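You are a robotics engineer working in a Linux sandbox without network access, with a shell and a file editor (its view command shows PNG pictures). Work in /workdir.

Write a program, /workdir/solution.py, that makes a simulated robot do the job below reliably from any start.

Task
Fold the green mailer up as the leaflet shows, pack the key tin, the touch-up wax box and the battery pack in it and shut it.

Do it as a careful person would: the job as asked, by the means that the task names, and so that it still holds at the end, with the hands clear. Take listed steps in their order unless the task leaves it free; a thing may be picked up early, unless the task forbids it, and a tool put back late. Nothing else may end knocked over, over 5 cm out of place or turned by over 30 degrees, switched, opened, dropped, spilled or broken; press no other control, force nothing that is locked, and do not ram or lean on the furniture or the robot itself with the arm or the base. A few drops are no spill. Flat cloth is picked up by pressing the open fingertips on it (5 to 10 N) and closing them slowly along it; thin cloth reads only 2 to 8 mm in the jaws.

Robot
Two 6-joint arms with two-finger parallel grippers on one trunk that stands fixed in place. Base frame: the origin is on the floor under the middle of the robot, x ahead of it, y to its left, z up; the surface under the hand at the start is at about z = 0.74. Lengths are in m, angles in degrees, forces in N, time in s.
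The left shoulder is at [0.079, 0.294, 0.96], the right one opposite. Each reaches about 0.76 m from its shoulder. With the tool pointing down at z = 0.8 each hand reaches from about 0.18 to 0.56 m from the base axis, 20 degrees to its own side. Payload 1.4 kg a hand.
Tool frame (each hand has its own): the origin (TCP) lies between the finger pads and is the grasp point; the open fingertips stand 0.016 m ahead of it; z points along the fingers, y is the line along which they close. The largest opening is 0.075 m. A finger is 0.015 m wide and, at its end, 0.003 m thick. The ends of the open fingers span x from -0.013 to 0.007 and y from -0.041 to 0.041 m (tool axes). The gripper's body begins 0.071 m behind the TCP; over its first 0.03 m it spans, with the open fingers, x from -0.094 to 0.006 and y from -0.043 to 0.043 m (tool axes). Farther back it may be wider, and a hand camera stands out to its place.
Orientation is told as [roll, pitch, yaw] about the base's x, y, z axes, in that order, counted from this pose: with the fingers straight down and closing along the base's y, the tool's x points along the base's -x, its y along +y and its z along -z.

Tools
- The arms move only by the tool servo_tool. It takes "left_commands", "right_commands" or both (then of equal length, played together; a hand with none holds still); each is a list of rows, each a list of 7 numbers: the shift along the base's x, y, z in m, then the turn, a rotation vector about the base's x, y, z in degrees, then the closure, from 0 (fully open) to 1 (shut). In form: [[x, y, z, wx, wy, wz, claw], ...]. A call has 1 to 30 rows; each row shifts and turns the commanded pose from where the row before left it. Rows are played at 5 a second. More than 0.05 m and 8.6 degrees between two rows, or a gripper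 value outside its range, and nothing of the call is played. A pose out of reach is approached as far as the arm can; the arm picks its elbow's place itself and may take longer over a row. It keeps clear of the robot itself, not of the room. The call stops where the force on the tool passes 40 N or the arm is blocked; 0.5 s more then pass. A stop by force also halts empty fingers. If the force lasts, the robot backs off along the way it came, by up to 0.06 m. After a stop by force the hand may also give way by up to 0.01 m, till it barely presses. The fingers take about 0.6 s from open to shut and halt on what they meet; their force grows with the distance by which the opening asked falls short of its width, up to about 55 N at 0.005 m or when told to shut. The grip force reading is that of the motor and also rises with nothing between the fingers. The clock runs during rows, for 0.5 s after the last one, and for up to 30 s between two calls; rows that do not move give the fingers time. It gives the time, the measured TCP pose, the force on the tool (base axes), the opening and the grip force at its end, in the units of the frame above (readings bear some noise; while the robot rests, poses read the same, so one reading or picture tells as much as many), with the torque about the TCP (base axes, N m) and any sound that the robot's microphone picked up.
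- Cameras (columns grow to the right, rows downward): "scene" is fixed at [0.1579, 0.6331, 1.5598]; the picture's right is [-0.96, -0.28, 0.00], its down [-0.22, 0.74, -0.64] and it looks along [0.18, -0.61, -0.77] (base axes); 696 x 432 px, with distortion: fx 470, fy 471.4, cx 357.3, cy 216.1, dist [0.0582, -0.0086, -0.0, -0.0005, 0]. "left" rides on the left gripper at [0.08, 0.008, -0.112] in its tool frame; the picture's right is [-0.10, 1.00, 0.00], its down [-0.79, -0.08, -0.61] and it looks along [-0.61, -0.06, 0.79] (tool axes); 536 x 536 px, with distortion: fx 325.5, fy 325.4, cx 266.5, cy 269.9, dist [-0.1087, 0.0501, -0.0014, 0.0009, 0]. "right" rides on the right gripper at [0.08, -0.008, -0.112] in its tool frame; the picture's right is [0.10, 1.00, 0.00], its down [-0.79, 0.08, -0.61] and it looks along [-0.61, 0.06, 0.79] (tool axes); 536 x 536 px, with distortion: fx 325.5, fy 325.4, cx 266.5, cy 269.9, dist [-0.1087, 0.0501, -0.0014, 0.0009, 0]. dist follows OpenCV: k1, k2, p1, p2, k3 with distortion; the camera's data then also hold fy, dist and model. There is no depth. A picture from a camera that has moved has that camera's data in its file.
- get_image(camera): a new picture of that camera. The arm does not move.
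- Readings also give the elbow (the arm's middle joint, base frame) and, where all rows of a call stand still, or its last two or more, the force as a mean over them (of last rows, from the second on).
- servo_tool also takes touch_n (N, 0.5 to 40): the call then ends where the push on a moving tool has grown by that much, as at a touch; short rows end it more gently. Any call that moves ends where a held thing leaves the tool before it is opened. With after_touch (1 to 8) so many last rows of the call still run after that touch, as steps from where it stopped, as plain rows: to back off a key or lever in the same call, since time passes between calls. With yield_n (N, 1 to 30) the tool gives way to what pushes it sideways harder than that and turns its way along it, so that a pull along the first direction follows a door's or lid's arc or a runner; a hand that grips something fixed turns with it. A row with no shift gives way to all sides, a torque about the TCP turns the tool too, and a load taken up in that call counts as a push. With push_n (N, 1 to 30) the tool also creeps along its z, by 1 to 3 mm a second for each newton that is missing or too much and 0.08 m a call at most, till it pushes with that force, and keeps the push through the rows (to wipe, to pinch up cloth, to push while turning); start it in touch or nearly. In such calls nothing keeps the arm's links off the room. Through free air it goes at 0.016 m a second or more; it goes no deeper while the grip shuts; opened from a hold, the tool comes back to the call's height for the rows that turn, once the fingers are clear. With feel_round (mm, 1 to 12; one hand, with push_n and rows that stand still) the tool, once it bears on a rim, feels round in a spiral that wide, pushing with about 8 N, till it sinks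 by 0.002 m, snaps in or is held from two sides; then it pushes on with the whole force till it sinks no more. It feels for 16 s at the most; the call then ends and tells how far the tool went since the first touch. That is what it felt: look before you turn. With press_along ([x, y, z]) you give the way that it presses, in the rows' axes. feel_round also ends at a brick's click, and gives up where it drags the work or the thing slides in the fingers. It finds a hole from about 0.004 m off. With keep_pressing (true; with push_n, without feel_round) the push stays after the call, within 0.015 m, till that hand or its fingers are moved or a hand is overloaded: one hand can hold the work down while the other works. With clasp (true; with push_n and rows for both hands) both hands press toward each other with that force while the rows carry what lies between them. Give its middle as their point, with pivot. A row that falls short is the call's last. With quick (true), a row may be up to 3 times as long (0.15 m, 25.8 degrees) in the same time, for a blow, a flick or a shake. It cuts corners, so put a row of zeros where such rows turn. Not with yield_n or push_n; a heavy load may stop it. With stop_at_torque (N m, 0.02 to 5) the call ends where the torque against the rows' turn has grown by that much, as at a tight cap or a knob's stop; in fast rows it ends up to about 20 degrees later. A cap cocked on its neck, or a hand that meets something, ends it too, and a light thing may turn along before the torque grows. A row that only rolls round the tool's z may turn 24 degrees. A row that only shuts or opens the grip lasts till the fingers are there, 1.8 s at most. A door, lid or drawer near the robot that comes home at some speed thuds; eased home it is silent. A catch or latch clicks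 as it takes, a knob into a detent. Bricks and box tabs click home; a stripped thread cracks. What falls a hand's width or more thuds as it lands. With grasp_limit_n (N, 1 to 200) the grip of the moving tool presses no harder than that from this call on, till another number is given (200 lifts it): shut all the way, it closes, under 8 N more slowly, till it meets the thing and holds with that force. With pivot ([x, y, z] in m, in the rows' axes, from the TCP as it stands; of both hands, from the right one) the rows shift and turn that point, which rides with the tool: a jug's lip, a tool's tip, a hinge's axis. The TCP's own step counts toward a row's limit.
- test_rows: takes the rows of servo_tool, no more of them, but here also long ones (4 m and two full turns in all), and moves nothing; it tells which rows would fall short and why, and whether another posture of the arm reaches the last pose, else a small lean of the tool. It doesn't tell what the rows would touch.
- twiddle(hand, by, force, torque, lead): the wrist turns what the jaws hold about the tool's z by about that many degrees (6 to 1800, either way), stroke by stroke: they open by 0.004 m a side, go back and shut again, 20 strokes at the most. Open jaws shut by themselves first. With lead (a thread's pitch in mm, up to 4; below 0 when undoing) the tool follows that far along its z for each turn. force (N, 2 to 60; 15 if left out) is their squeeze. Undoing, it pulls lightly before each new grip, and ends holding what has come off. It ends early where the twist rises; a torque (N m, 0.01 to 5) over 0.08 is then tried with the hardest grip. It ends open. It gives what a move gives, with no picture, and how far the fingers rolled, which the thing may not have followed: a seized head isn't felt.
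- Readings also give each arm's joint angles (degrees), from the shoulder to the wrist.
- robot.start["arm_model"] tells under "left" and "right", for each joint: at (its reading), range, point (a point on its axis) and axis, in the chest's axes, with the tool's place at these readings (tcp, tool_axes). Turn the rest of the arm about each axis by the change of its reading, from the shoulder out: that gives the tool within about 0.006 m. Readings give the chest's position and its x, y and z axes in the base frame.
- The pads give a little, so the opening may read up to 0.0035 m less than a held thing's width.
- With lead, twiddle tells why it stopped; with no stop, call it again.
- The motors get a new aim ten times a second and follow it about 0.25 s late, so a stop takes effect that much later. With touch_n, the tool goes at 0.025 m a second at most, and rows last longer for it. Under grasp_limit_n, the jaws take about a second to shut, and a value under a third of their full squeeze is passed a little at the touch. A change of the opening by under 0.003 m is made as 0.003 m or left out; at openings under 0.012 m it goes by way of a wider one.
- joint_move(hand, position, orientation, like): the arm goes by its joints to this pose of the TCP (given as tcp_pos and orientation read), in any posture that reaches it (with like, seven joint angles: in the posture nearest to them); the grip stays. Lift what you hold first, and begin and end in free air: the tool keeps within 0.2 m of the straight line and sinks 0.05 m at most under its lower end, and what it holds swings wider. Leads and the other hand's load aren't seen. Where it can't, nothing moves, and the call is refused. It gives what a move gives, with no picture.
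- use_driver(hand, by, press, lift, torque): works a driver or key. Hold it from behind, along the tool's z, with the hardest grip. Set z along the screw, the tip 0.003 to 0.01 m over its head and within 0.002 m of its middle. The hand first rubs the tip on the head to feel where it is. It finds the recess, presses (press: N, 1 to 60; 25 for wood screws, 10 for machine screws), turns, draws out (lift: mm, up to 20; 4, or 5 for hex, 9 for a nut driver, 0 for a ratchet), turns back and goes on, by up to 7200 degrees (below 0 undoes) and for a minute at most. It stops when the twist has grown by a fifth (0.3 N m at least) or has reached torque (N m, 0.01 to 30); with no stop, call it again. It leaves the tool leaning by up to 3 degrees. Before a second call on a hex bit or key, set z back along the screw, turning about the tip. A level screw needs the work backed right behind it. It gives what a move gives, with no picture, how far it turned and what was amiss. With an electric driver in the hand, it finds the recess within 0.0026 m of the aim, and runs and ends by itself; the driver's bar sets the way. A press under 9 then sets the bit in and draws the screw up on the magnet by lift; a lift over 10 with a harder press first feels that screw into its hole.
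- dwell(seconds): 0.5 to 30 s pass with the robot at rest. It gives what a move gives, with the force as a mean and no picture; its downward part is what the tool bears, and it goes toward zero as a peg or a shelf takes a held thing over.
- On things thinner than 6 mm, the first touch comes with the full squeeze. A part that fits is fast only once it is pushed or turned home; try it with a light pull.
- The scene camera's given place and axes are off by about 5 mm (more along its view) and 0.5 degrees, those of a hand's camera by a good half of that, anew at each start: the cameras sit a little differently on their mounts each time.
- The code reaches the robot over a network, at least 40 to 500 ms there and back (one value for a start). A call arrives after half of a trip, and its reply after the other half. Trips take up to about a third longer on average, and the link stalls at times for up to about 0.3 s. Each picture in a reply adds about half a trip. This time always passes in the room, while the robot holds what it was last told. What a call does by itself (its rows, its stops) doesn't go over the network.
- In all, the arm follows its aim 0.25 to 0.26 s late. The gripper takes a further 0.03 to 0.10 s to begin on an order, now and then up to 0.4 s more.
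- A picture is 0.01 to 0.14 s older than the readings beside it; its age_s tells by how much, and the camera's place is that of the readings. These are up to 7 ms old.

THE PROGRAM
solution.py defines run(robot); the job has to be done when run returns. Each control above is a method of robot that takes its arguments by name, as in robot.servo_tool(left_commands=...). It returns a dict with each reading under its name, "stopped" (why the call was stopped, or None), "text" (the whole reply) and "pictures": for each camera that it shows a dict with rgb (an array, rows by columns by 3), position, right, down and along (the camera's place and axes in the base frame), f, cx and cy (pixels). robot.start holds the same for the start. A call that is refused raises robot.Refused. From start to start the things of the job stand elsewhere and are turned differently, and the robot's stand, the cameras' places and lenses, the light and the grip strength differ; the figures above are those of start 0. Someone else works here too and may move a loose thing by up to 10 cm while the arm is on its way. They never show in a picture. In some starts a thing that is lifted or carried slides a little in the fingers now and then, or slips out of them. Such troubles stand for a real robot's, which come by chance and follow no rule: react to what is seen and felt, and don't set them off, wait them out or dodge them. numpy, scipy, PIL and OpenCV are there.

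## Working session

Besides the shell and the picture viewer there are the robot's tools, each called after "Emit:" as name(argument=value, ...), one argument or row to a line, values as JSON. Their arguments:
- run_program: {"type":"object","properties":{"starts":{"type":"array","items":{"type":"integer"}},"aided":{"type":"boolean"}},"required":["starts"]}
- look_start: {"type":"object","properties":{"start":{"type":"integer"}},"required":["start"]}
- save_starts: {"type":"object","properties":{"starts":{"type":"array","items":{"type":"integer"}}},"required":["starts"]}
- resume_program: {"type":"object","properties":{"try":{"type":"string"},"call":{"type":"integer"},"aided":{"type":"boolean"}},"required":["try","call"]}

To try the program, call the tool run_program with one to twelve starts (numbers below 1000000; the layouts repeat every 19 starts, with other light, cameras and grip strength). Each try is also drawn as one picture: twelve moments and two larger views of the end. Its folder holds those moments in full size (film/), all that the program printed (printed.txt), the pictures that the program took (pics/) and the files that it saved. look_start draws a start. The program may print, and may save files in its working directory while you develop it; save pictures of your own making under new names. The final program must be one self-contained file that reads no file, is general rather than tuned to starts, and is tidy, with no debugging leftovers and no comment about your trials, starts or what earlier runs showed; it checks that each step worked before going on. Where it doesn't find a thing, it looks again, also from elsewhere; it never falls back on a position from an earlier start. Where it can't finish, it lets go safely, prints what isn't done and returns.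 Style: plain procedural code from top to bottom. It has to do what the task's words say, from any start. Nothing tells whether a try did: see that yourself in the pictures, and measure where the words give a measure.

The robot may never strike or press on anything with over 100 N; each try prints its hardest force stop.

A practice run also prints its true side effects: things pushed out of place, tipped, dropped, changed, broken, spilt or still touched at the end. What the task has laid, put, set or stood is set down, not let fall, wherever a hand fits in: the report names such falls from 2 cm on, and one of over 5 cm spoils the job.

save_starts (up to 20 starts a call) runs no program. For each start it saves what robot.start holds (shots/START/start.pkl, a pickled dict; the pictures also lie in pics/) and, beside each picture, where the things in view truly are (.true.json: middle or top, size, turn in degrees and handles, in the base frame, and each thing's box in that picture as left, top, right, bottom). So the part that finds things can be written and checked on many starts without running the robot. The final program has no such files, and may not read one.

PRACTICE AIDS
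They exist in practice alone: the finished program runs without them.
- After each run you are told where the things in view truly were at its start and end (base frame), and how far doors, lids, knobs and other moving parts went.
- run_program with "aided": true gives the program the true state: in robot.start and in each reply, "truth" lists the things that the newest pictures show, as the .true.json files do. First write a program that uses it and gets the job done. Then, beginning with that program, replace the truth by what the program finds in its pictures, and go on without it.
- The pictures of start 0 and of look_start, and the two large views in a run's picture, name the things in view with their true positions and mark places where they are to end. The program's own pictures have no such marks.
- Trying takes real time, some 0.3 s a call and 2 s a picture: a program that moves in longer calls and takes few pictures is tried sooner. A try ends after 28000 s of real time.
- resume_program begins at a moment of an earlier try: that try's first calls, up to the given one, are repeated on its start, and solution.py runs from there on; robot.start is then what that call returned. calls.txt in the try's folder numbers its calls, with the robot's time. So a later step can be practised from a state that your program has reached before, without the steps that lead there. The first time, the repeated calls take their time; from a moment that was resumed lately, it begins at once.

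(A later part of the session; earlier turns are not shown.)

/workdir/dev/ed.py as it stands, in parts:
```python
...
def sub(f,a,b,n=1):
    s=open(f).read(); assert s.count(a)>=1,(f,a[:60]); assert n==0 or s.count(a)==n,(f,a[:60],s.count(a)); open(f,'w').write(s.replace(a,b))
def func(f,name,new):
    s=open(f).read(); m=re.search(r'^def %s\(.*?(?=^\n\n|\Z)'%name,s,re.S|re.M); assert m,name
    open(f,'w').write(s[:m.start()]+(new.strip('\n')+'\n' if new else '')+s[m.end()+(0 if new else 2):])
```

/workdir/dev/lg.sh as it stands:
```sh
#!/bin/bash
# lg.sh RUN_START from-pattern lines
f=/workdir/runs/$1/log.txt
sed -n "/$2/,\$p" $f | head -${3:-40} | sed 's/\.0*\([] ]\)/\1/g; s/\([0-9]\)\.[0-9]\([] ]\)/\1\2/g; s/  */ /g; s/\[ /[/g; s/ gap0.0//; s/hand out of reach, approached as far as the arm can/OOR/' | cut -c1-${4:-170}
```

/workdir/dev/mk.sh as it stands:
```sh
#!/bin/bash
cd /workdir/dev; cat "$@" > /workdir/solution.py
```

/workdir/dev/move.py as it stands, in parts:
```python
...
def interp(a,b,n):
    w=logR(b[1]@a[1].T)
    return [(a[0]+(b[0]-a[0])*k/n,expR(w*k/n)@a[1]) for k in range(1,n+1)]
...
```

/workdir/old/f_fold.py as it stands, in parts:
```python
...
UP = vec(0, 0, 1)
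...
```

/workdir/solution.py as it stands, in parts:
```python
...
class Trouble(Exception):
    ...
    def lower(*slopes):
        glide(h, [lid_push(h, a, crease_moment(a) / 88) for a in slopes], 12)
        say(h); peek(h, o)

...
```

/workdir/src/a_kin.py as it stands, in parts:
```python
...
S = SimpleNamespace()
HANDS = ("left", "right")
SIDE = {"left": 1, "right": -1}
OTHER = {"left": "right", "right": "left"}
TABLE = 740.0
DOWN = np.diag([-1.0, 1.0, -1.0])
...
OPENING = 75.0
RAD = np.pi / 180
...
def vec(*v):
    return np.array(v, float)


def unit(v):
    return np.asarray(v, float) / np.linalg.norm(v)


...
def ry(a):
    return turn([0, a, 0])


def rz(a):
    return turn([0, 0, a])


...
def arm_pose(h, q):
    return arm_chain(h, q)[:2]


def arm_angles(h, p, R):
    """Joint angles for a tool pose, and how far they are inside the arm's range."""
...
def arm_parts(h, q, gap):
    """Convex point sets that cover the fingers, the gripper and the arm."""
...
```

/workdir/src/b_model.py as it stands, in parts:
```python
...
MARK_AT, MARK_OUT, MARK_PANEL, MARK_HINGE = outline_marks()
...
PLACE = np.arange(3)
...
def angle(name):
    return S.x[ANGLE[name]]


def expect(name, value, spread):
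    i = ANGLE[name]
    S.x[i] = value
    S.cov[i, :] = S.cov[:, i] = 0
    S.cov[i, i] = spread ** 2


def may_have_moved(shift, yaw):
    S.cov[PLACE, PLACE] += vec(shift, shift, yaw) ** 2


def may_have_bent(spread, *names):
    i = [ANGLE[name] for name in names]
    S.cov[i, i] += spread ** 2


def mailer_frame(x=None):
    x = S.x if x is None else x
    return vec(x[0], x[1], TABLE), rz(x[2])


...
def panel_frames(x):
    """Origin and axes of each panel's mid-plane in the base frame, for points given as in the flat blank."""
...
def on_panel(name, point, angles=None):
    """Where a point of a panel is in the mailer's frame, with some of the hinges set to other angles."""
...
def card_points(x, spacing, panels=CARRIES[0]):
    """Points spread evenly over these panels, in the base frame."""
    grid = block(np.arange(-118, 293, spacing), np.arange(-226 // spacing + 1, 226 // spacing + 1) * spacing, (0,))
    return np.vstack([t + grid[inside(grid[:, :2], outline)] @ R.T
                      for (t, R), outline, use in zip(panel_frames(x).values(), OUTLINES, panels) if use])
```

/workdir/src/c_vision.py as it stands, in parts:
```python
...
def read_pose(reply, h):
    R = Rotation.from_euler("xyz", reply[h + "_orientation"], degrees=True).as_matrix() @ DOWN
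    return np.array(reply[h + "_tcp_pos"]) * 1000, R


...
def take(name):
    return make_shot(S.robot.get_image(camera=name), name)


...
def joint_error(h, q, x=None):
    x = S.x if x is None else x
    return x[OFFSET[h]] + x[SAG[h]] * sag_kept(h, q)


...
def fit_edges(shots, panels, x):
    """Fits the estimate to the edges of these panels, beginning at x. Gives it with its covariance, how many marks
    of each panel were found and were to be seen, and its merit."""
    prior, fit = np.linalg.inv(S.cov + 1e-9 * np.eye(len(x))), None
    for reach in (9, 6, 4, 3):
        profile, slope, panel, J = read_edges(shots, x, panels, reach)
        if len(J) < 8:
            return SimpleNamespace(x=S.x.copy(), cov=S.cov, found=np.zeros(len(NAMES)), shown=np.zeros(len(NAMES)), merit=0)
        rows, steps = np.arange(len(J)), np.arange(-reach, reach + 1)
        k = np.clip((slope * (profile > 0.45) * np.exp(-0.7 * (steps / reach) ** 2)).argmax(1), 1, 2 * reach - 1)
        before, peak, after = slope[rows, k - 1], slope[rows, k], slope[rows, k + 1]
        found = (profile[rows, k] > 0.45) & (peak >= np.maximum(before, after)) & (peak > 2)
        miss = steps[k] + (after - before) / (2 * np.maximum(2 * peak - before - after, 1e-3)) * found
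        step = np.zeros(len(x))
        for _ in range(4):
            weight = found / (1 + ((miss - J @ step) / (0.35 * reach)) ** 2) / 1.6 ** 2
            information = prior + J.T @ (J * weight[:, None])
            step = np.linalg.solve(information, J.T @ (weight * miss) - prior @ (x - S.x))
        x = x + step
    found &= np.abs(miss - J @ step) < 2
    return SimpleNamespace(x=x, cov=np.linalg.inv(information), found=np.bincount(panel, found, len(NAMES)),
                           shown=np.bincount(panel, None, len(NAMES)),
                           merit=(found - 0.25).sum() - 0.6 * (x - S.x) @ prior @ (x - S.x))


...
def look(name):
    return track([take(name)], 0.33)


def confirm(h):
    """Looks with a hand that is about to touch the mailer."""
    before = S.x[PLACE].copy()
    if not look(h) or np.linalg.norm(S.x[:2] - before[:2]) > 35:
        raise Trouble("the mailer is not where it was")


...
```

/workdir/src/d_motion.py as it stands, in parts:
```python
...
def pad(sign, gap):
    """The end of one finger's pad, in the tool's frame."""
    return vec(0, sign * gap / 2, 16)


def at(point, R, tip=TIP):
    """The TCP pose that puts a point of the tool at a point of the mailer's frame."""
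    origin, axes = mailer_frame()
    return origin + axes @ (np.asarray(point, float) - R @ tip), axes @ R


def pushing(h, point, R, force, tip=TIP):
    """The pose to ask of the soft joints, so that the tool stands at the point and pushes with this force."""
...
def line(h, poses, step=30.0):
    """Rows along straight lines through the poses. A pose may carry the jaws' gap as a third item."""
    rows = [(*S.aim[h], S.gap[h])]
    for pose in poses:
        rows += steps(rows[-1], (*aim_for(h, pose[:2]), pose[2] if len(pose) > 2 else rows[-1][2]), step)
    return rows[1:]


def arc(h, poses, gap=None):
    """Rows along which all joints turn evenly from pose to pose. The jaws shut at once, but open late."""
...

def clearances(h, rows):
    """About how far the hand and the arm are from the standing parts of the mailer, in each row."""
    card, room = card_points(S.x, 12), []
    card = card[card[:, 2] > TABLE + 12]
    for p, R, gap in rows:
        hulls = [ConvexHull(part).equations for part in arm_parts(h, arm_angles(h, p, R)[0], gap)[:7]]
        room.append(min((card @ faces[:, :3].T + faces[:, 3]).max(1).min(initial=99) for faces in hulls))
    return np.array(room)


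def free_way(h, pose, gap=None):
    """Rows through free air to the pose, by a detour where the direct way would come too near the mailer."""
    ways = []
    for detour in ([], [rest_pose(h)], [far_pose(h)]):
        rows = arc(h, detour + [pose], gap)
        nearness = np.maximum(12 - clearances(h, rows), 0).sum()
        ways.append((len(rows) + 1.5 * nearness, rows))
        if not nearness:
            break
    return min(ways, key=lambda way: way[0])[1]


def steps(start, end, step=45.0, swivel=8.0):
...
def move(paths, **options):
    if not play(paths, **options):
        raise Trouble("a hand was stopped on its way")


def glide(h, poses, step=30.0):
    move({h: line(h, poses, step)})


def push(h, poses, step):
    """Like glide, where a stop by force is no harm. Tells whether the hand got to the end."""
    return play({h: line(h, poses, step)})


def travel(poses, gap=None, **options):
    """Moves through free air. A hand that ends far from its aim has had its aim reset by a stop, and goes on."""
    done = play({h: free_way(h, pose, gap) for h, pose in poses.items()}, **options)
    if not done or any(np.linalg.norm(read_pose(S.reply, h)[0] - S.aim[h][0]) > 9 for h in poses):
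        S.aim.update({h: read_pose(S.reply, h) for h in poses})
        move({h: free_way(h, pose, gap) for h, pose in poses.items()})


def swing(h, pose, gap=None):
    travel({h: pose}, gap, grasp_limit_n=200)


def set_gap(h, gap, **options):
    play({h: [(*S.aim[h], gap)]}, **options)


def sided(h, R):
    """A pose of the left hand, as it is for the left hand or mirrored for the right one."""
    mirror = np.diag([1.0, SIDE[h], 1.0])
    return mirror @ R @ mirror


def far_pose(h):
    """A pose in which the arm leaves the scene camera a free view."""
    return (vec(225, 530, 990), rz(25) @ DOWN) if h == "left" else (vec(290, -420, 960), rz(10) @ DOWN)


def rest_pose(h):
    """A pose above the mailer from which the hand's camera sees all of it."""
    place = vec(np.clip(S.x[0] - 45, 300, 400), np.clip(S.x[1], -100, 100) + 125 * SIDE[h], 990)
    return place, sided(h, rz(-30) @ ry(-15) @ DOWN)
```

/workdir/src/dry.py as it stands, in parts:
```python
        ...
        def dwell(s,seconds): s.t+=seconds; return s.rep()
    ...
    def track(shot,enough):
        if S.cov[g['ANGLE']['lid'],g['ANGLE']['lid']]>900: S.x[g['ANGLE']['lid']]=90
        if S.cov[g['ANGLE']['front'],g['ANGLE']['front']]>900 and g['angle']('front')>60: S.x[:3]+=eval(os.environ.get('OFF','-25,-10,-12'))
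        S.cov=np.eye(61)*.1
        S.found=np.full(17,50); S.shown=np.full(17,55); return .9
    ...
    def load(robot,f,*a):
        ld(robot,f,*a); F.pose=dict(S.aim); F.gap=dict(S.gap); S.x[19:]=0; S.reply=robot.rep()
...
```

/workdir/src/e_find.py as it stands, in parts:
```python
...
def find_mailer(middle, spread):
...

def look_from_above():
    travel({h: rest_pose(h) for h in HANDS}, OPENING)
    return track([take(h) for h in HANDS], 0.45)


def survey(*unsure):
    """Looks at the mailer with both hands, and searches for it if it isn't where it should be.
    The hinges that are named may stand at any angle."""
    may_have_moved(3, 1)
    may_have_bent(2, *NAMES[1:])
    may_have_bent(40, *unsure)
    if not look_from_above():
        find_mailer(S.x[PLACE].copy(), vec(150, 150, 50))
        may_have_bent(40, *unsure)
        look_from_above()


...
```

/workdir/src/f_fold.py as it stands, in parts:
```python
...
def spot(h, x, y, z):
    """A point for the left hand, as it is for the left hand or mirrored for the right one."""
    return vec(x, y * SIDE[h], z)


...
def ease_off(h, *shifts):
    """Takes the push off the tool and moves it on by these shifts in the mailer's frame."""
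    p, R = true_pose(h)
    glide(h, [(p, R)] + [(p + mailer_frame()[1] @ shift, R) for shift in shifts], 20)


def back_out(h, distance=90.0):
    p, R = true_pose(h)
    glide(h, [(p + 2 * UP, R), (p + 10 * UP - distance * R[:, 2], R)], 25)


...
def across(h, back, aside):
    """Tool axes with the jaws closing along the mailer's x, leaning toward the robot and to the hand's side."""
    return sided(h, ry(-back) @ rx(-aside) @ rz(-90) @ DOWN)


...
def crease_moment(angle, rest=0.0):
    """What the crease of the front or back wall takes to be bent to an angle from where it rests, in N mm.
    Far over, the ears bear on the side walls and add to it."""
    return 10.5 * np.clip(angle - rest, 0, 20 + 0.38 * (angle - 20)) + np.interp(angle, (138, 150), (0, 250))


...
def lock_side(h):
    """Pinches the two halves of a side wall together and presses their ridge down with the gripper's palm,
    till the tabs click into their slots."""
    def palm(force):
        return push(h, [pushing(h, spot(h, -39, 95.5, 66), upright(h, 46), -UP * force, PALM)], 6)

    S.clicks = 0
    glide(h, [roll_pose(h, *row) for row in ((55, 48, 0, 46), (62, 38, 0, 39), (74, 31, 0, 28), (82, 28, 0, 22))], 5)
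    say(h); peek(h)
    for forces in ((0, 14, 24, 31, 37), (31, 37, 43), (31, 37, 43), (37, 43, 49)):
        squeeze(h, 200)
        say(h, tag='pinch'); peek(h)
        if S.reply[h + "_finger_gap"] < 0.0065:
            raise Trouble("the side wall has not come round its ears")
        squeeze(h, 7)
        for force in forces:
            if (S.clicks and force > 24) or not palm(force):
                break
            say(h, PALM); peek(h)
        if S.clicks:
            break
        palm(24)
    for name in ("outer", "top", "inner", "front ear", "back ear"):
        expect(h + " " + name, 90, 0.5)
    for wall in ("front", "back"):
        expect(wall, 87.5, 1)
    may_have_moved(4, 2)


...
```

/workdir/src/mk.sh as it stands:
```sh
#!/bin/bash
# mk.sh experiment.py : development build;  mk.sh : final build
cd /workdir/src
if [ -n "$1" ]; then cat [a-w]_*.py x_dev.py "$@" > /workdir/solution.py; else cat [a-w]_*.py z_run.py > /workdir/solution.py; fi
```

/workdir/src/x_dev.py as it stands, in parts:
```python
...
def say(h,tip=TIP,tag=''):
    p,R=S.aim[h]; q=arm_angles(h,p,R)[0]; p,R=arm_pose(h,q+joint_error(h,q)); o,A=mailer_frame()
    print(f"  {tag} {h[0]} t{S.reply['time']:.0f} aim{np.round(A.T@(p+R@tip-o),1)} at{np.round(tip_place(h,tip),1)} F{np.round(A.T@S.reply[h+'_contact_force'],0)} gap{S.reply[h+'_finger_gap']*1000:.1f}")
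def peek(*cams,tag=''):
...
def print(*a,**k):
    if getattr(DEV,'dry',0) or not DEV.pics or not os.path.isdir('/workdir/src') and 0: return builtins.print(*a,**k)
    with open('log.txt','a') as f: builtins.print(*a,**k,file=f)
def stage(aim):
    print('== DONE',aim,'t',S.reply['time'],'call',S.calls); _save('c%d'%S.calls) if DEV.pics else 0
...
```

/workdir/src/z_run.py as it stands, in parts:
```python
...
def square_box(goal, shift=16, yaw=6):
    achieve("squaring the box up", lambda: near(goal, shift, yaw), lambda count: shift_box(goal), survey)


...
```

```bash
cd /workdir; cp -r src old/src_062; cat > src/h_close.py <<'E'


# ---------------------------------------------------------------- shutting

def sideways(h, away=0.0):
    """Tool axes for the jaws to go round the standing lid from the side. Farther off, the tool turns a little
    to spare the wrist."""
    return sided(h, rz(2 + away / 9)) @ across(h, 0, 65 - away / 12)


def lid_grip(h, away=0.0):
    return at(on_panel("lid", spot(h, 176, 68, 0)) - away * sideways(h)[:, 2], sideways(h, away))


def hold_lid(h):
    """Pinches the lid across the flat wing."""
    swing(h, lid_grip(h, 100), 40)
    confirm(h)
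    glide(h, [lid_grip(h, 85), lid_grip(h)], 20)
    set_gap(h, 0, grasp_limit_n=200)
    may_have_moved(4, 1.5)
    say(h); peek(h)


def release_lid(h):
    p, R = true_pose(h)
    glide(h, [(p, R), (p, R, 40), (p - 70 * R[:, 2], R)], 20)


def bend(h, panel, hinge, out, length, reach, most):
    """Pushes a wing or the flap forward round its crease with one finger. Past square, the other finger
    closes in behind the lid."""
    R, start = sideways(h), np.clip(angle(panel) - 20, 0, 72)

    def pose(a, away=0.0, share=1.0):
        angles, gap = {panel: a}, 58 if a < 98 else reach * np.sin(a * RAD) + 8
        point, behind = (on_panel(panel, hinge + reach * out - d * UP, angles)
                         for d in (away + 2 + 3 * np.cos(a * RAD / 2) ** 2, 99))
        force = unit(point - behind) * share * crease_moment(a) * length / 190 / reach
        return (*pushing(h, point, R, force, pad(-SIDE[h], gap)), gap)

    p, axes, _ = pose(start, 19, 0)
    swing(h, (p - 70 * axes[:, 2], mailer_frame()[1] @ sideways(h, 110)), 58)
    confirm(h)
    glide(h, [pose(start, 19, 0)], 20)
    glide(h, [pose(a) for a in np.arange(most, start, -9)[::-1]], 12)
    say(h); peek(h)
    if most < 120:
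        glide(h, [pose(a, 3, 0) for a in (80, 65, 50, 35)], 15)


def fold_flap(h, most):
    """Folds the flap only so far that its spring will press it against the front wall, which keeps the lid shut."""
    hold_lid(OTHER[h])
    bend(h, "flap", spot(h, 236.3, 20, 0), vec(1, 0, 0), 165, 42, most)
    expect("flap", 58, 8)
    back_out(h, 80)
    release_lid(OTHER[h])


def fold_wing(h):
    """Pinches a wing flat against the lid, so that it will spring back to a little past square."""
    hinge, out = spot(h, 166, 87.2, 0), spot(h, 0, 1, 0)
    bend(h, h + " wing", hinge, out, 105, 36, 135)
    glide(h, [(*at(on_panel("lid", hinge - 26 * out + (gap / 2 - 6) * UP), sideways(h)), gap) for gap in (38, 30, 22, 14)], 12)
    set_gap(h, 0, grasp_limit_n=200)
    say(h); peek(h)
    expect(h + " wing", 100, 5)
    may_have_moved(4, 1.5)


def release_wing(h):
    """Opens the jaws round the lid and the wing, which springs back, and draws the hand off."""
    p, R = true_pose(h)
    forward = mailer_frame()[1] @ vec(-1, 0, 0)
    glide(h, [(p, R)] + [(p + forward * (gap / 2 - 6), R, gap) for gap in (14, 34, 54, 72)]
          + [(p + mailer_frame()[1] @ spot(h, -30, 110, 20), R)], 20)


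def fold_wings():
    """One hand holds the lid while the other folds its wing, and then by that wing's pinch."""
    h = "right" if angle("right wing") > angle("left wing") + 20 else "left"
    hold_lid(OTHER[h])
    fold_wing(h)
    release_lid(OTHER[h])
    fold_wing(OTHER[h])
    for h in HANDS:
        release_wing(h)
    may_have_moved(6, 3)


def flap_push(h, slope, flap, rest, away=0.0):
    """The hand's pose with its shut fingers on the flap, where they hold the lid and the flap at these angles,
    and the force that this takes."""
    angles, radius = {"lid": slope, "flap": flap}, 33.0
    point, behind, beyond = (on_panel("flap", spot(h, 236.3 + radius + out, 6, -5 - away - d), angles)
                             for out, d in ((0, 0), (0, 1), (1, 0)))
    square = 0.87 * crease_moment(flap, rest) / radius
    along = (0.92 * crease_moment(slope) - square * (radius + 114 * np.cos(flap * RAD))) / (114 * np.sin(flap * RAD))
    force = (square * (point - behind) + along * (beyond - point)) * (not away)
    return pushing(h, point, across(h, np.interp(slope + flap, (70, 170), (-8, 30)), 42), force), force


def lid_push(h, slope, force):
    """The hand's pose with its shut fingers on the lid, near its front edge."""
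    point, behind = (on_panel("lid", spot(h, 215, 10, -d), {"lid": slope}) for d in (5, 6))
    return pushing(h, point, across(h, 12, 35), unit(point - behind) * force)


def shut_lid(h):
    """Lowers the lid by its flap, and pushes that in behind the front wall while the other hand backs the box."""
    o, start, rest = OTHER[h], np.clip(angle("lid"), 0, 44), min(angle("flap"), 85)

    def backing(force, away=0.0):
        return pushing(o, spot(o, 64 + away, -4, 40 + 2.5 * away), across(o, -10, 42), vec(-force, 0, 0))

    p, axes = flap_push(h, start, rest, rest, 20)[0]
    swing(h, (p - 60 * axes[:, 2], axes), 0)
    confirm(h)
    glide(h, [(p, axes)], 20)
    for part in (np.linspace(0, 0.4, 4), np.linspace(0.5, 1, 5)):
        glide(h, [flap_push(h, start + (48 - start) * k, rest + 16 * min(4 * k, 1), rest)[0] for k in part], 10)
        say(h); peek(h)
    expect("lid", 48, 5)
    expect("flap", rest + 16, 8)
    may_have_moved(3, 1)
    swing(o, backing(0, 30), 0)
    look(o)
    glide(o, [backing(0, 8), backing(0)], 15)
    say(o); peek(o)
    for part in (((50, rest + 24), (52, max(rest + 32, 98)), (54, 106)), ((58, 107), (62, 107)), ((66, 106), (70, 104), (73, 103))):
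        poses = [flap_push(h, slope, min(flap, 107), rest) for slope, flap in part]
        move({h: line(h, [pose for pose, _ in poses], 60), o: line(o, [backing(0.8 * force[0]) for _, force in poses], 60)})
        say(h); say(o); peek(h, o)
    move({hand: line(hand, [true_pose(hand)], 5) for hand in HANDS})
    ease_off(h, vec(-15, 0, 2), vec(-25, 0, 50))
    ease_off(o, vec(10, 0, 0), spot(o, 20, 70, 80))
    peek(h)
    glide(h, [lid_push(h, a, force) for a, force in ((55, 0), (66, 0), (74, 5), (82, 7), (90, 8))], 10)
    say(h); peek(h)
    push(h, [lid_push(h, 91, 18)], 5)
    say(h); peek(h)
    ease_off(h, 10 * UP, 70 * UP)
    expect("lid", 90, 2)
    expect("flap", 90, 3)
    may_have_moved(6, 3)
    peek(h)
E
cat > /tmp/e.py <<'E'
import sys; sys.path.insert(0,'/workdir/dev'); from ed import *
sub('f_fold.py','''    for wall in ("front", "back"):
        expect(wall, 87.5, 1)
''','''    expect("front", 88.5, 1.2)
    expect("back", 89.5, 1.2)
''')
sub('c_vision.py','''        x = x + step
    found &=''','''        x = x + step
        x[3:19] = np.minimum(x[3:19], 122)
    found &=''')
func('d_motion.py','clearances','''def clearances(h, rows):
    """About how far the hand and the arm are from the standing parts of the mailer, at each of these true poses."""
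    frames = list(panel_frames(S.x).values())
    card = np.vstack([card_points(S.x, 16)] + [t + MARK_AT[MARK_PANEL == i][::2] @ R[:, :2].T for i, (t, R) in enumerate(frames)])
    card, room = card[card[:, 2] > TABLE + 12], []
    for p, R, gap in rows:
        hulls = [ConvexHull(part).equations for part in arm_parts(h, arm_angles(h, p, R)[0], gap)[:7]]
        room.append(min((card @ faces[:, :3].T + faces[:, 3]).max(1).min(initial=99) for faces in hulls))
    return np.array(room)
''')
func('d_motion.py','free_way','''def free_way(h, pose, gap=None):
    """Rows through free air to the pose, by a detour where the direct way would come too near the mailer."""
    ways = []
    for detour in ([], [rest_pose(h)], [far_pose(h)]):
        rows = arc(h, detour + [pose], gap)
        room = clearances(h, [(*reached(h, p, R), width) for p, R, width in rows])
        nearness = (np.maximum(22 - room, 0) ** 2).sum() / 20
        ways.append((len(rows) + nearness, rows))
        if nearness < 2:
            break
    return min(ways, key=lambda way: way[0])[1]
''')
func('d_motion.py','true_pose','''def reached(h, p, R):
    """Where the tool truly is when it reads this pose."""
    q = arm_angles(h, p, R)[0]
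    return arm_pose(h, q + joint_error(h, q))


def true_pose(h):
    return reached(h, *read_pose(S.reply, h))
''')
func('e_find.py','look_from_above','''def look_from_above(twice=False):
    """Looks with both hands; twice, from two places, shows a wall that the first look sees edge-on."""
    shots = []
    for back in (85, 0) if twice else (0,):
        travel({h: rest_pose(h, back) for h in HANDS}, OPENING)
        shots += [take(h) for h in HANDS]
    return track(shots, 0.45)
''')
sub('e_find.py','''    if not look_from_above():
        find_mailer(S.x[PLACE].copy(), vec(150, 150, 50))
        may_have_bent(40, *unsure)
        look_from_above()''','''    if not look_from_above(bool(unsure)):
        find_mailer(S.x[PLACE].copy(), vec(150, 150, 50))
        may_have_bent(40, *unsure)
        look_from_above(True)''')
func('d_motion.py','rest_pose','''def rest_pose(h, back=0.0):
    """A pose above the mailer from which the hand's camera sees all of it; drawn back, it also stands lower."""
    place = vec(np.clip(S.x[0] - 45, 300, 400) - 0.7 * back, np.clip(S.x[1], -100, 100) + 125 * SIDE[h], 990 - back)
    return place, sided(h, rz(-30) @ ry(-15 - back / 5) @ DOWN)
''')
E
cd src; cat ../dev/ed.py; python3 /tmp/e.py; cat > e9.py <<'E'


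def run(robot):
    load(robot,'062_start16/c399',399)
    expect("back", 89.5, 1.2)
    try:
        fold_flap('left', 96); survey('flap'); stage('flap')
        fold_wings(); survey('left wing','right wing'); stage('wings')
        shut_lid('right'); survey('lid'); stage('lid')
        S.robot.dwell(seconds=20); peek('left','right')
    except Trouble as t: print('trouble',t)
E
./mk.sh e9.py; python3 dry.py 16 -f
```

```text
import re,os
os.chdir('/workdir/src')
def sub(f,a,b,n=1):
    s=open(f).read(); assert s.count(a)>=1,(f,a[:60]); assert n==0 or s.count(a)==n,(f,a[:60],s.count(a)); open(f,'w').write(s.replace(a,b))
def func(f,name,new):
    s=open(f).read(); m=re.search(r'^def %s\(.*?(?=^\n\n|\Z)'%name,s,re.S|re.M); assert m,name
    open(f,'w').write(s[:m.start()]+(new.strip('\n')+'\n' if new else '')+s[m.end()+(0 if new else 2):])
16 dry ok 114 48
   fold_flap>hold_lid[glide(h, [lid_grip(h, 85), lid_gri] r.body/Rwin:7
   fold_flap>hold_lid[set_gap(h, 0, grasp_limit_n=200)] r.f+/lid:-1 r.f+/Rwin:-1 r.f-/lid:-1 r.f-/Rwin:-1 r.body/Rwin:7
   fold_flap>bend[glide(h, [pose(a) for a in np.aran] l.f-/flap:-1
   fold_flap>release_lid[glide(h, [(p, R), (p, R, 40), (p -] r.f+/lid:-1 r.f+/Rwin:-1 r.f-/lid:-1 r.f-/Rwin:-1 r.body/Rwin:7
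   fold_wings>hold_lid[glide(h, [lid_grip(h, 85), lid_gri] r.body/Rwin:7
   fold_wings>hold_lid[set_gap(h, 0, grasp_limit_n=200)] r.f+/lid:-1 r.f+/Rwin:-1 r.f-/lid:-1 r.f-/Rwin:-1 r.body/Rwin:7
   fold_wing>bend[glide(h, [pose(a) for a in np.aran] l.f-/Lwin:-1 l.f+/Lwin:2 l.body/Lwin:3 r.f+/Rwin:-1 r.body/Rwin:1
   fold_wings>fold_wing[glide(h, [(*at(on_panel("lid", hin] l.f+/Lwin:1 l.body/Lwin:-1 r.body/Rwin:-1
   fold_wings>fold_wing[set_gap(h, 0, grasp_limit_n=200)] l.f+/lid:-0 l.f+/Lwin:1 l.f-/lid:-0 l.f-/Lwin:1 l.body/Lwin:3 r.f+/lid:-0 r.f+/Rwin:-1 r.f-/lid:-0 r.f-/Rwin:-1 r.body/Rwin:-1
   fold_wings>release_lid[glide(h, [(p, R), (p, R, 40), (p -] r.f+/lid:-1 r.f+/Rwin:-1 r.f-/lid:-1 r.f-/Rwin:-1 r.body/Rwin:7
   fold_wings>release_wing[glide(h, [(p, R)] + [(p + forward ] l.f+/lid:-0 l.f+/Lwin:-1 l.f-/lid:-0 l.f-/Lwin:-1 r.f+/lid:-0 r.f+/Rwin:-1 r.f-/lid:-0 r.f-/Rwin:-1
   >shut_lid[glide(h, [flap_push(h, start + (48] r.f+/flap:-1 r.f-/flap:-1
   >shut_lid[glide(o, [backing(0, 8), backing(0] l.f-/back:-1 l.f-/lid:-1 l.f+/back:3
   >shut_lid[move({h: line(h, [pose for pose, _] l.f+/back:3 l.f-/back:-1 l.f-/lid:-1 r.f+/flap:-0 r.f-/flap:-1 r.f+/front:0 r.f-/front:3
   >shut_lid[move({hand: line(hand, [true_pose(] l.f+/back:3 l.f-/back:-1 l.f-/lid:-1 r.f+/front:0 r.f+/flap:1 r.f-/front:3 r.f-/flap:-1
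   shut_lid>ease_off[glide(h, [(p, R)] + [(p + mailer_f] r.f+/front:0 r.f+/flap:-1 r.f-/front:3 r.f-/flap:-1 l.f+/back:3 l.f-/back:-1 l.f-/lid:-1 r.f-/lid:-1 r.body/lid:0 r.body/flap:-1
   >shut_lid[glide(h, [lid_push(h, a, force) fo] r.f+/flap:-1 r.f-/flap:-1 r.f-/lid:-1 r.f+/lid:-1 r.body/lid:2 r.body/flap:0
   >shut_lid[push(h, [lid_push(h, 91, 18)], 5)] r.f+/flap:-1 r.f-/lid:1 r.f-/flap:-1 r.body/lid:0 r.body/flap:-1
```

```bash
cd /workdir/src; sed -i 's/spot(o, 64 + away, -4, 40 + 2.5 \* away), across(o, -10, 42)/spot(o, 65 + away, -4, 42 + 2.5 * away), across(o, -16, 42)/' h_close.py; ./mk.sh e9.py; python3 dry.py 16
```

```text
16 dry ok 114 48
```

Emit:
resume_program(
  try="062_start16",
  call=397,
  aided=true,
)

```text
start 16: the program ran to its end; ended at 710 s after 56 calls; force stops 0; side effects: none; picture: runs/063_start16/film.png
truly, at the start (base frame, m): green mailer middle [0.297, -0.061, 0.741], turned -105.0 degrees; key tin middle [0.462, 0.174, 0.748], turned 67.0 degrees; green mailer inside top [0.301, -0.062, 0.743], turned -105.0 degrees; touch-up wax box middle [0.586, -0.296, 0.748], turned 82.0 degrees; battery pack middle [0.458, -0.311, 0.749], turned -120.0 degrees; green mailer right back ear middle [0.351, -0.201, 0.741], turned to 0.0 degrees (shut 90.0, open 0.0); green mailer left outer wall middle [0.332, 0.065, 0.741], turned to -0.0 degrees (shut 90.0, open 0.0); green mailer left front ear middle [0.244, 0.08, 0.741], turned to -0.0 degrees (shut 90.0, open 0.0); green mailer right outer wall middle [0.263, -0.186, 0.741], turned to -0.0 degrees (shut 90.0, open 0.0); green mailer right wall top middle [0.253, -0.22, 0.741], turned to 0.0 degrees (shut 90.0, open 0.0); green mailer front wall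 middle [0.21, -0.037, 0.741], turned to 0.0 degrees (shut 90.0, open 0.0); green mailer left wall top middle [0.341, 0.098, 0.741], turned to 0.0 degrees (shut 90.0, open 0.0); green mailer right inner wall middle [0.244, -0.253, 0.741], turned to 0.0 degrees (shut 90.0, open 0.0); green mailer right lid wing middle [0.441, -0.215, 0.741], turned to 0.0 degrees (shut 90.0, open 0.0); green mailer left inner wall middle [0.35, 0.131, 0.741], turned to 0.0 degrees (shut 90.0, open 0.0); green mailer left back ear middle [0.415, 0.032, 0.741], turned to 0.0 degrees (shut 90.0, open 0.0)
truly, at the end (base frame, m): green mailer middle [0.417, 0.015, 0.741], turned -94.0 degrees; key tin middle [0.415, 0.057, 0.751], turned -1.0 degrees; green mailer inside top [0.421, 0.014, 0.743], turned -94.0 degrees; touch-up wax box middle [0.415, -0.045, 0.751], turned -1.0 degrees; battery pack middle [0.42, 0.008, 0.752], turned 177.0 degrees; green mailer tuck flap middle [0.43, 0.014, 0.928], turned to 58.5 degrees (shut 90.0, open 0.0); green mailer right lid wing middle [0.437, -0.07, 0.858], turned to 99.3 degrees (shut 90.0, open 0.0); green mailer lid middle [0.465, 0.011, 0.861], turned to 8.3 degrees (shut 90.0, open 0.0); green mailer front wall middle [0.358, 0.019, 0.773], turned to 89.5 degrees (shut 90.0, open 0.0); green mailer right wall top middle [0.41, -0.08, 0.805], turned to 84.0 degrees (shut 90.0, open 0.0); green mailer left lid wing middle [0.449, 0.094, 0.858], turned to 103.3 degrees (shut 90.0, open 0.0); green mailer right inner wall middle [0.41, -0.077, 0.774], turned to 95.3 degrees (shut 90.0, open 0.0); green mailer right outer wall middle [0.41, -0.084, 0.773], turned to 89.6 degrees (shut 90.0, open 0.0); green mailer left wall top middle [0.424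, 0.109, 0.805], turned to 78.9 degrees (shut 90.0, open 0.0); green mailer back wall middle [0.475, 0.01, 0.773], turned to 91.1 degrees (shut 90.0, open 0.0); green mailer left front ear middle [0.391, 0.112, 0.772], turned to 89.5 degrees (shut 90.0, open 0.0)
truly, parts that move: green mailer right back ear turns from 90 (shut) to 0 (open) degrees: 0 at the start, -19.5 to 142.8 on the way, 89.5 at the end; green mailer left outer wall turns from 90 (shut) to 0 (open) degrees: -0 at the start, -0.3 to 90.5 on the way, 89.7 at the end; green mailer left front ear turns from 90 (shut) to 0 (open) degrees: -0 at the start, -65.4 to 168.9 on the way, 89.5 at the end; green mailer right outer wall turns from 90 (shut) to 0 (open) degrees: -0 at the start, -0.1 to 92.4 on the way, 89.6 at the end; green mailer right wall top turns from 90 (shut) to 0 (open) degrees: 0 at the start, 0 to 86.1 on the way, 84 at the end; green mailer front wall turns from 90 (shut) to 0 (open) degrees: 0 at the start, 0 to 157.4 on the way, 89.5 at the end; green mailer left wall top turns from 90 (shut) to 0 (open) degrees: 0 at the start, -0.6 to 80.9 on the way, 78.9 at the end; green mailer right inner wall turns from 90 (shut) to 0 (open) degrees: 0 at the start, 0 to 126.8 on the way, 95.3 at the end
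```

```bash
cd /workdir; ls runs | tail -2; dev/lg.sh 063_start16 "." 70 140 | sed 's/ Ltop=[0-9/]*//; s/ Linn=[0-9/]*//; s/ Rtop=[0-9/]*//; s/ Rinn=[0-9/]*//'
```

```text
062_start9
063_start16
 #1 r t625 89/95 d[-1 1 0] box[385 9 0] T[388 3 -1]
 r t628 aim[60 -68 118] at[62 -69 119] F[2 0 0] gap2.2
 TRUE back=89 front=89 Rbe=90 Rfe=90 Rwin=3 Rout=90 x=396 y=5 yaw=-4
 #2 l t631 29/32 d[-3 0 0] box[386 10 -1] T[396 5 -4]
 l t636 aim[49 32 157 ] at[44 25 163] F[-2 0 6] gap57.8
 TRUE flap=115 x=392 yaw=-2
 #3 lrlr t649 503/603 d[-4 -4 0] box[388 13 -2] T[393 7 -3] flap=60
== DONE flap t 648 call 418
 #4 r t654 84/94 d[0 0 0] box[389 13 -2] T[393 7 -3]
 r t657 aim[60 -68 118] at[64 -70 119] F[-0 -0 1] gap2.2
 TRUE flap=58 x=403 y=8 yaw=-5
 #5 l t660 93/99 d[-16 -2 0] box[396 16 -4] T[403 8 -5]
 l t666 aim[67 57 120 ] at[60 57 114] F[-3 2 -1] gap34.1
 TRUE Lbe=90 Lwin=154 Lout=90
 l t673 aim[59 61 108] at[56 59 107] F[-3 0 2] gap7.0
 TRUE Lwin=172
 #6 r t677 63/95 d[-14 0 -1] box[401 12 -1] T[406 6 -2] Lwin=100/172
 r t683 aim[70 -58 121] at[68 -61 120] F[-4 -2 -1] gap33.6
 TRUE Rwin=145 x=413 y=3 yaw=2
 r t686 aim[59 -61 108] at[59 -62 110] F[-7 -3 2] gap4.8
 TRUE Rwin=172 x=411 y=8 yaw=-3
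 #7 lrlr t697 515/669 d[-12 -14 1] box[411 24 -3] T[417 15 -4] Lfe=85/90 Lwin=103 Rfe=84/90 Rwin=99
== DONE wings t 696 call 448
 #8 r t702 65/96 d[2 2 -3] box[410 24 -3] T[417 15 -4] Lfe=85/90
 r t707 aim[-10 -11 168] at[-0 -7 174] F[5 1 4]
 TRUE back=91 Lwin=103 lid=17 Rwin=99 flap=88 x=417 y=15
 r t710 aim[-53 -12 122] at[-48 -12 123] F[4 2 -1]
 TRUE lid=8 flap=58
trouble a place is out of the left hand's reach
```

```bash
cd /workdir; ls runs/063_start16/pics | grep png | tail -4; ls runs/063_start16/film; python3 - <<'E'
import cv2,glob,numpy as np
f=sorted(glob.glob('/workdir/runs/063_start16/pics/*.png'))[-3:]
ims=[(255*(cv2.imread(x)[::-1,::-1]/255)**.7).astype(np.uint8) for x in f]
cv2.imwrite('/workdir/v/a.png',np.hstack([cv2.resize(i,(440,440)) for i in ims]))
E
grep -o "green mailer lid turns[^;]*;\|tuck flap turns[^;]*;" runs/063_start16/* 2>/dev/null | head
```

```text
496_right.png
498_right.png
501_right.png
503_right.png
00_0s.png
01_26s.png
02_66s.png
03_94s.png
04_119s.png
05_169s.png
06_217s.png
07_306s.png
08_381s.png
09_474s.png
10_653s.png
11_710s.png
```

View /workdir/v/a.png

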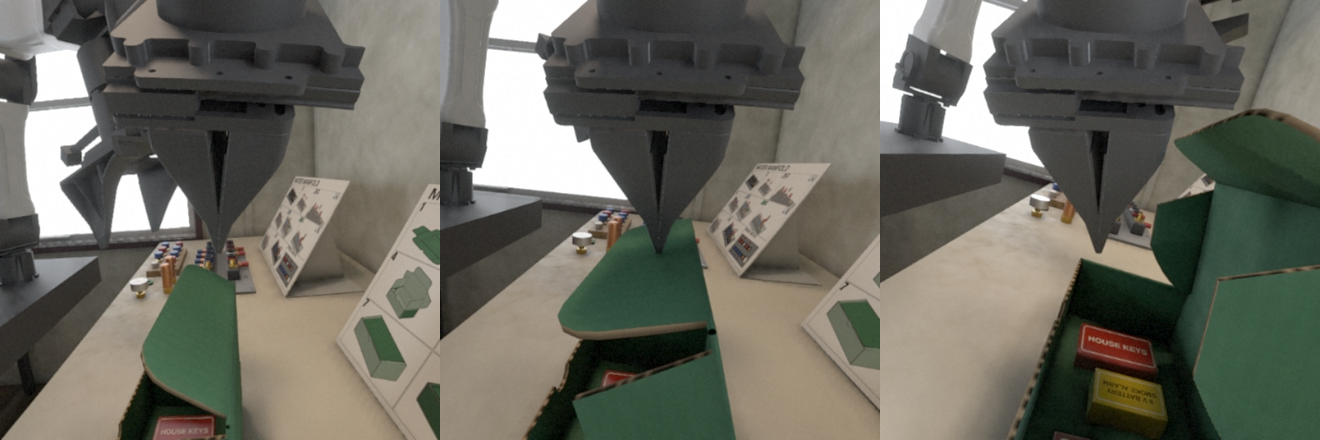

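```bash
cd /workdir; cat > /tmp/e.py <<'E'
import sys; sys.path.insert(0,'/workdir/dev'); from ed import *
func('h_close.py','flap_push','''def flap_push(h, slope, flap, rest, away=0.0):
    """The hand's pose with its shut fingers on the face of the flap, which would rest at a smaller angle."""
    point, behind = (on_panel("flap", spot(h, 268, 14, -d - away), {"lid": slope, "flap": flap}) for d in (5, 6))
    force = 0.6 * crease_moment(flap, rest) / 32
    return pushing(h, point, across(h, np.interp(slope + flap, (105, 160), (5, 30)), 45), unit(point - behind) * force)
''')
func('h_close.py','lid_push','''def lid_push(h, slope, radius, more=0.0):
    """The hand's pose with its shut fingers on the back of the lid, this far from its crease."""
    depth = np.interp(slope, (0, 25), (12, 5))
    point, behind = (on_panel("lid", spot(h, 122 + radius, 14, -d - depth), {"lid": slope}) for d in (0, 1))
    force = crease_moment(slope) / radius + more
    return pushing(h, point, across(h, np.interp(slope, (0, 50), (0, 10)), 42), unit(point - behind) * force)
''')
func('h_close.py','shut_lid','''def shut_lid(h):
    """Lowers the lid with one hand. The other first backs the box, then pushes the flap in behind the front wall."""
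    o, rest = OTHER[h], min(angle("flap"), 90)
    R = across(o, 35, 45)
    swing(o, at(spot(o, -100, 70, 100), R), 0)
    confirm(o)
    glide(o, [at(spot(o, -80, 16, 45), R), pushing(o, spot(o, -66, 16, 42), R, vec(1, 0, 0))], 15)
    p, axes = lid_push(h, -6, 70)
    swing(h, (p - 70 * axes[:, 2], axes), 0)
    confirm(h)
    glide(h, [(p, axes)], 20)
    glide(h, [lid_push(h, a, 70) for a in range(0, 47, 5)], 12)
    say(h); peek(h, o)
    glide(o, [at(spot(o, x, 16, z), R) for x, z in ((-105, 55), (-115, 135))] + [flap_push(o, 45, rest, rest, 20)], 20)
    say(o); peek(h, o)
    for slope, flap in ((46, rest), (47, rest + 15), (49, max(rest, 88)), (52, 100), (55, 106), (59, 106), (63, 106), (67, 105), (71, 104)):
        move({h: line(h, [lid_push(h, slope, 70)], 8), o: line(o, [flap_push(o, slope, flap, rest)], 8)})
        say(h,tag=str(slope)); say(o,tag=str(flap)); peek(h, o)
    ease_off(o, vec(-15, 0, 3), spot(o, -45, 60, 50))
    peek(h,o)
    glide(h, [lid_push(h, a, 70, 5) for a in (74, 78, 82, 86, 90)], 12)
    say(h); peek(h)
    push(h, [lid_push(h, 91, 70, 14)], 5)
    say(h); peek(h)
    ease_off(h, 10 * UP, 70 * UP)
    expect("lid", 90, 2)
    expect("flap", 90, 3)
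    may_have_moved(6, 3)
    peek(h, o)
''')
E
cd src; python3 /tmp/e.py; cat > e9.py <<'E'


def run(robot):
    load(robot,'063_start16/c448',448)
    try:
        square_box(vec(380,8,0))
        shut_lid('left'); survey('lid'); stage('lid')
        S.robot.dwell(seconds=20); peek('left','right')
        R=across('right',35,45)
        swing('right', at(vec(-90,-20,45),R),0); glide('right',[at(vec(-45,-20,42),R)],10); peek('right'); S.robot.dwell(seconds=10); peek('right')
    except Trouble as t: print('trouble',t)
E
cat z_run.py | sed -n '/^def withdraw/,/^def make_room/p' | sed '$d' > /tmp/common.py; sed -n '/^def square_box/,/^def fold_walls/p' z_run.py | sed '$d' >> /tmp/common.py; cat mk.sh; grep " 696.[0-9] " ../runs/063_start16/calls.txt
```

```text
#!/bin/bash
# mk.sh experiment.py : development build;  mk.sh : final build
cd /workdir/src
if [ -n "$1" ]; then cat [a-w]_*.py x_dev.py "$@" > /workdir/solution.py; else cat [a-w]_*.py z_run.py > /workdir/solution.py; fi
444 696.8 s servo_tool
445 696.9 s get_image
```

```bash
cd /workdir/src; ./mk.sh z_run.py e9.py; python3 dry.py 16 -c
```

```text
16 dry ok 84 32
   <lambda>>shift_box[glide(h, poses, 12)] l.body/Lwin:-1
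   >shut_lid[glide(h, [(p, axes)], 20)] l.body/flap:0
   >shut_lid[glide(h, [lid_push(h, a, 70) for a] l.body/flap:-1
   >shut_lid[glide(o, [at(spot(o, x, 16, z), R)] l.body~r.f-:20
   >shut_lid[move({h: line(h, [lid_push(h, slop] l.body~r.f-:15 l.body/flap:-1 l.body~r.body:16 l.body/Lwin:1
   shut_lid>ease_off[glide(h, [(p, R)] + [(p + mailer_f] l.body~r.body:16 l.body/flap:-1 l.body/Lwin:-1
   >shut_lid[glide(h, [lid_push(h, a, 70, 5) fo] l.body/flap:-1 l.body/Lwin:-1
   >shut_lid[push(h, [lid_push(h, 91, 70, 14)],] l.body/flap:1 l.body/Lwin:-1
```

Emit:
resume_program(
  try="063_start16",
  call=444,
  aided=true,
)

```text
start 16: the program ran to its end; ended at 800 s after 77 calls; force stops 0; side effects: none; picture: runs/064_start16/film.png
truly, at the start (base frame, m): green mailer middle [0.297, -0.061, 0.741], turned -105.0 degrees; key tin middle [0.462, 0.174, 0.748], turned 67.0 degrees; green mailer inside top [0.301, -0.062, 0.743], turned -105.0 degrees; touch-up wax box middle [0.586, -0.296, 0.748], turned 82.0 degrees; battery pack middle [0.458, -0.311, 0.749], turned -120.0 degrees; green mailer right back ear middle [0.351, -0.201, 0.741], turned to 0.0 degrees (shut 90.0, open 0.0); green mailer left outer wall middle [0.332, 0.065, 0.741], turned to -0.0 degrees (shut 90.0, open 0.0); green mailer left front ear middle [0.244, 0.08, 0.741], turned to -0.0 degrees (shut 90.0, open 0.0); green mailer right outer wall middle [0.263, -0.186, 0.741], turned to -0.0 degrees (shut 90.0, open 0.0); green mailer right wall top middle [0.253, -0.22, 0.741], turned to 0.0 degrees (shut 90.0, open 0.0); green mailer front wall middle [0.21, -0.037, 0.741], turned to 0.0 degrees (shut 90.0, open 0.0); green mailer left wall top middle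 [0.341, 0.098, 0.741], turned to 0.0 degrees (shut 90.0, open 0.0); green mailer right inner wall middle [0.244, -0.253, 0.741], turned to 0.0 degrees (shut 90.0, open 0.0); green mailer right lid wing middle [0.441, -0.215, 0.741], turned to 0.0 degrees (shut 90.0, open 0.0); green mailer left inner wall middle [0.35, 0.131, 0.741], turned to 0.0 degrees (shut 90.0, open 0.0); green mailer left back ear middle [0.415, 0.032, 0.741], turned to 0.0 degrees (shut 90.0, open 0.0)
truly, at the end (base frame, m): green mailer middle [0.324, -0.028, 0.741], turned -57.0 degrees; key tin middle [0.296, 0.007, 0.751], turned 36.0 degrees; green mailer inside top [0.327, -0.026, 0.743], turned -57.0 degrees; touch-up wax box middle [0.36, -0.081, 0.751], turned 36.0 degrees; battery pack middle [0.333, -0.032, 0.752], turned -146.0 degrees; green mailer tuck flap middle [0.315, -0.034, 0.912], turned to 67.3 degrees (shut 90.0, open 0.0); green mailer lid middle [0.356, -0.008, 0.858], turned to 20.8 degrees (shut 90.0, open 0.0); green mailer right lid wing middle [0.383, -0.089, 0.85], turned to 98.9 degrees (shut 90.0, open 0.0); green mailer left lid wing middle [0.293, 0.049, 0.85], turned to 102.9 degrees (shut 90.0, open 0.0); green mailer right wall top middle [0.376, -0.108, 0.805], turned to 83.6 degrees (shut 90.0, open 0.0); green mailer left wall top middle [0.272, 0.051, 0.805], turned to 78.4 degrees (shut 90.0, open 0.0); green mailer front wall middle [0.274, -0.061, 0.773], turned to 89.4 degrees (shut 90.0, open 0.0); green mailer back wall middle [0.373, 0.004, 0.773], turned to 90.4 degrees (shut 90.0, open 0.0); green mailer right inner wall middle [0.374, -0.105, 0.774], turned to 95.7 degrees (shut 90.0, open 0.0); green mailer right outer wall middle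 [0.378, -0.111, 0.773], turned to 89.6 degrees (shut 90.0, open 0.0); green mailer left inner wall middle [0.274, 0.048, 0.775], turned to 100.8 degrees (shut 90.0, open 0.0)
truly, parts that move: green mailer right back ear turns from 90 (shut) to 0 (open) degrees: 0 at the start, 0 to 89.5 on the way, 89.5 at the end; green mailer left outer wall turns from 90 (shut) to 0 (open) degrees: -0 at the start, -0 to 89.7 on the way, 89.7 at the end; green mailer left front ear turns from 90 (shut) to 0 (open) degrees: -0 at the start, -0 to 89.5 on the way, 89.5 at the end; green mailer right outer wall turns from 90 (shut) to 0 (open) degrees: -0 at the start, -0 to 89.6 on the way, 89.6 at the end; green mailer right wall top turns from 90 (shut) to 0 (open) degrees: 0 at the start, 0 to 84.4 on the way, 83.6 at the end; green mailer front wall turns from 90 (shut) to 0 (open) degrees: 0 at the start, 0 to 90.4 on the way, 89.4 at the end; green mailer left wall top turns from 90 (shut) to 0 (open) degrees: 0 at the start, 0 to 79.4 on the way, 78.4 at the end; green mailer right inner wall turns from 90 (shut) to 0 (open) degrees: 0 at the start, 0 to 95.7 on the way, 95.7 at the end
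```

```bash
cd /workdir; cat > dev/l2.sh <<'E'
#!/bin/bash
/workdir/dev/lg.sh "$@" | sed -E 's/ [LR](top|inn)=[0-9]+\/(7[5-9]|[89][0-9]|10[0-9])//g'
E
chmod +x dev/l2.sh; dev/l2.sh 064_start16 "." 80 140
```

```text
 #1 l t699 39/51 d[2 2 0] box[410 24 -3] T[417 15 -4] Lfe=85/90
 l t706 aim[-59 42 43] at[-54 40 43] F[4 -0 4] gap2.6
 #2 lr t711 266/328 d[-9 -4 1] box[387 10 0] T[394 0 -2] Lfe=85/90 Rfe=85/90
== DONE squaring the box up t 710 call 457
 #3 r t714 119/146 d[1 -1 0] box[386 10 -1] T[394 0 -2] Lfe=85/90
 #4 l t724 49/64 d[-3 0 -2] box[386 10 0] T[398 1 -1]
 l t728 aim[-2 19 108] at[13 12 112] F[8 -1 0]
 TRUE back=91 front=90 Linn=100 Lwin=103 Lout=90 Ltop=79 lid=44 Rinn=96 Rwin=99 Rout=90 Rtop=84 flap=57 x=394 y=3
 r t732 aim[-58 -14 161] at[-70 -21 158] F[-10 -3 -2]
 TRUE Lbe=90 lid=30 x=378 y=1 yaw=8
 46 l t733 aim[-3 19 107] at[13 10 114] F[7 -0 3]
 59.60884603885897 r t733 aim[-54 -14 140] at[-67 -21 138] F[0 1 0]
 TRUE flap=77
 47 l t735 aim[-4 19 106] at[13 10 114 ] F[6 -0 4]
 74.60884603885897 r t735 aim[-52 -17 127 ] at[-60 -19 123] F[-2 0 -0]
 TRUE flap=92
 49 l t736 aim[-6 19 104] at[12 10 113] F[5 0 6]
 88 r t736 aim[-45 -20 117] at[-54 -19 114] F[1 3 -1]
 TRUE flap=102
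 52 l t737 aim[-9 20 101] at[11 10 112] F[6 1 8]
 100 r t737 aim[-36 -20 111] at[-48 -19 106] F[-3 1 2]
 TRUE lid=32 Rfe=90 flap=109
 55 l t738 aim[-11 20 98] at[10 9 110] F[5 2 11]
 106 r t738 aim[-31 -20 109] at[-44 -18 101] F[-4 1 1]
 TRUE flap=114
 59 l t740 aim[-14 21 93] at[9 8 106] F[3 2 8]
 106 r t740 aim[-32 -19 103] at[-45 -19 94] F[-4 -2 3]
 TRUE lid=38 x=380 yaw=10
 63 l t741 aim[-16 21 89] at[8 8 102] F[6 2 6]
 106 r t741 aim[-32 -17 98 ] at[-45 -21 86] F[-4 -1 3]
 TRUE lid=42 x=382
 67 l t742 aim[-18 22 84] at[6 8 99] F[-0 4 8]
 105 r t742 aim[-33 -16 91] at[-47 -21 77] F[-4 -1 3]
 TRUE lid=48
 71 l t743 aim[-20 22 80] at[4 7 96] F[2 2 10]
 104 r t743 aim[-34 -15 84] at[-47 -21 70] F[-4 -2 1]
 TRUE lid=51 yaw=12
 TRUE lid=38 flap=67 x=355 y=-14 yaw=25
 l t747 aim[-28 32 50] at[-24 27 52] F[-2 -0 2]
 TRUE lid=26 x=329 y=-26 yaw=31
 l t749 aim[-41 46 36] at[-34 39 39] F[1 -0 3]
 TRUE x=325 yaw=33
 TRUE y=-28
 #5 lrlr t756 27/555 FAIL d[0 0 0] box[386 10 0] T[324 -28 33] lid=90/21 flap=90/67 Rfe=85/90
 #6 s t765 24/54 d[-6 12 -5] box[329 28 -61] T[324 -28 33] lid=90/21 flap=90/67
 #7 lrlr t771 173/601 FAIL d[0 0 0] box[329 28 -61] T[324 -28 33] lid=90/21 flap=90/67 Lfe=85/90 Rfe=84/90
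== DONE lid t 771 call 520
 TRUE lid=21
 !! 799 None {'right OOR': 'row 3 (row 3: the arm would meet the other arm; short by 0.016 m and 3 degrees)'}
 !! 800 None {'right OOR': 'row 1 (row 1: the arm would meet the other arm; short by 0.036 m and 5 degrees)'}
trouble a hand was stopped on its way
```

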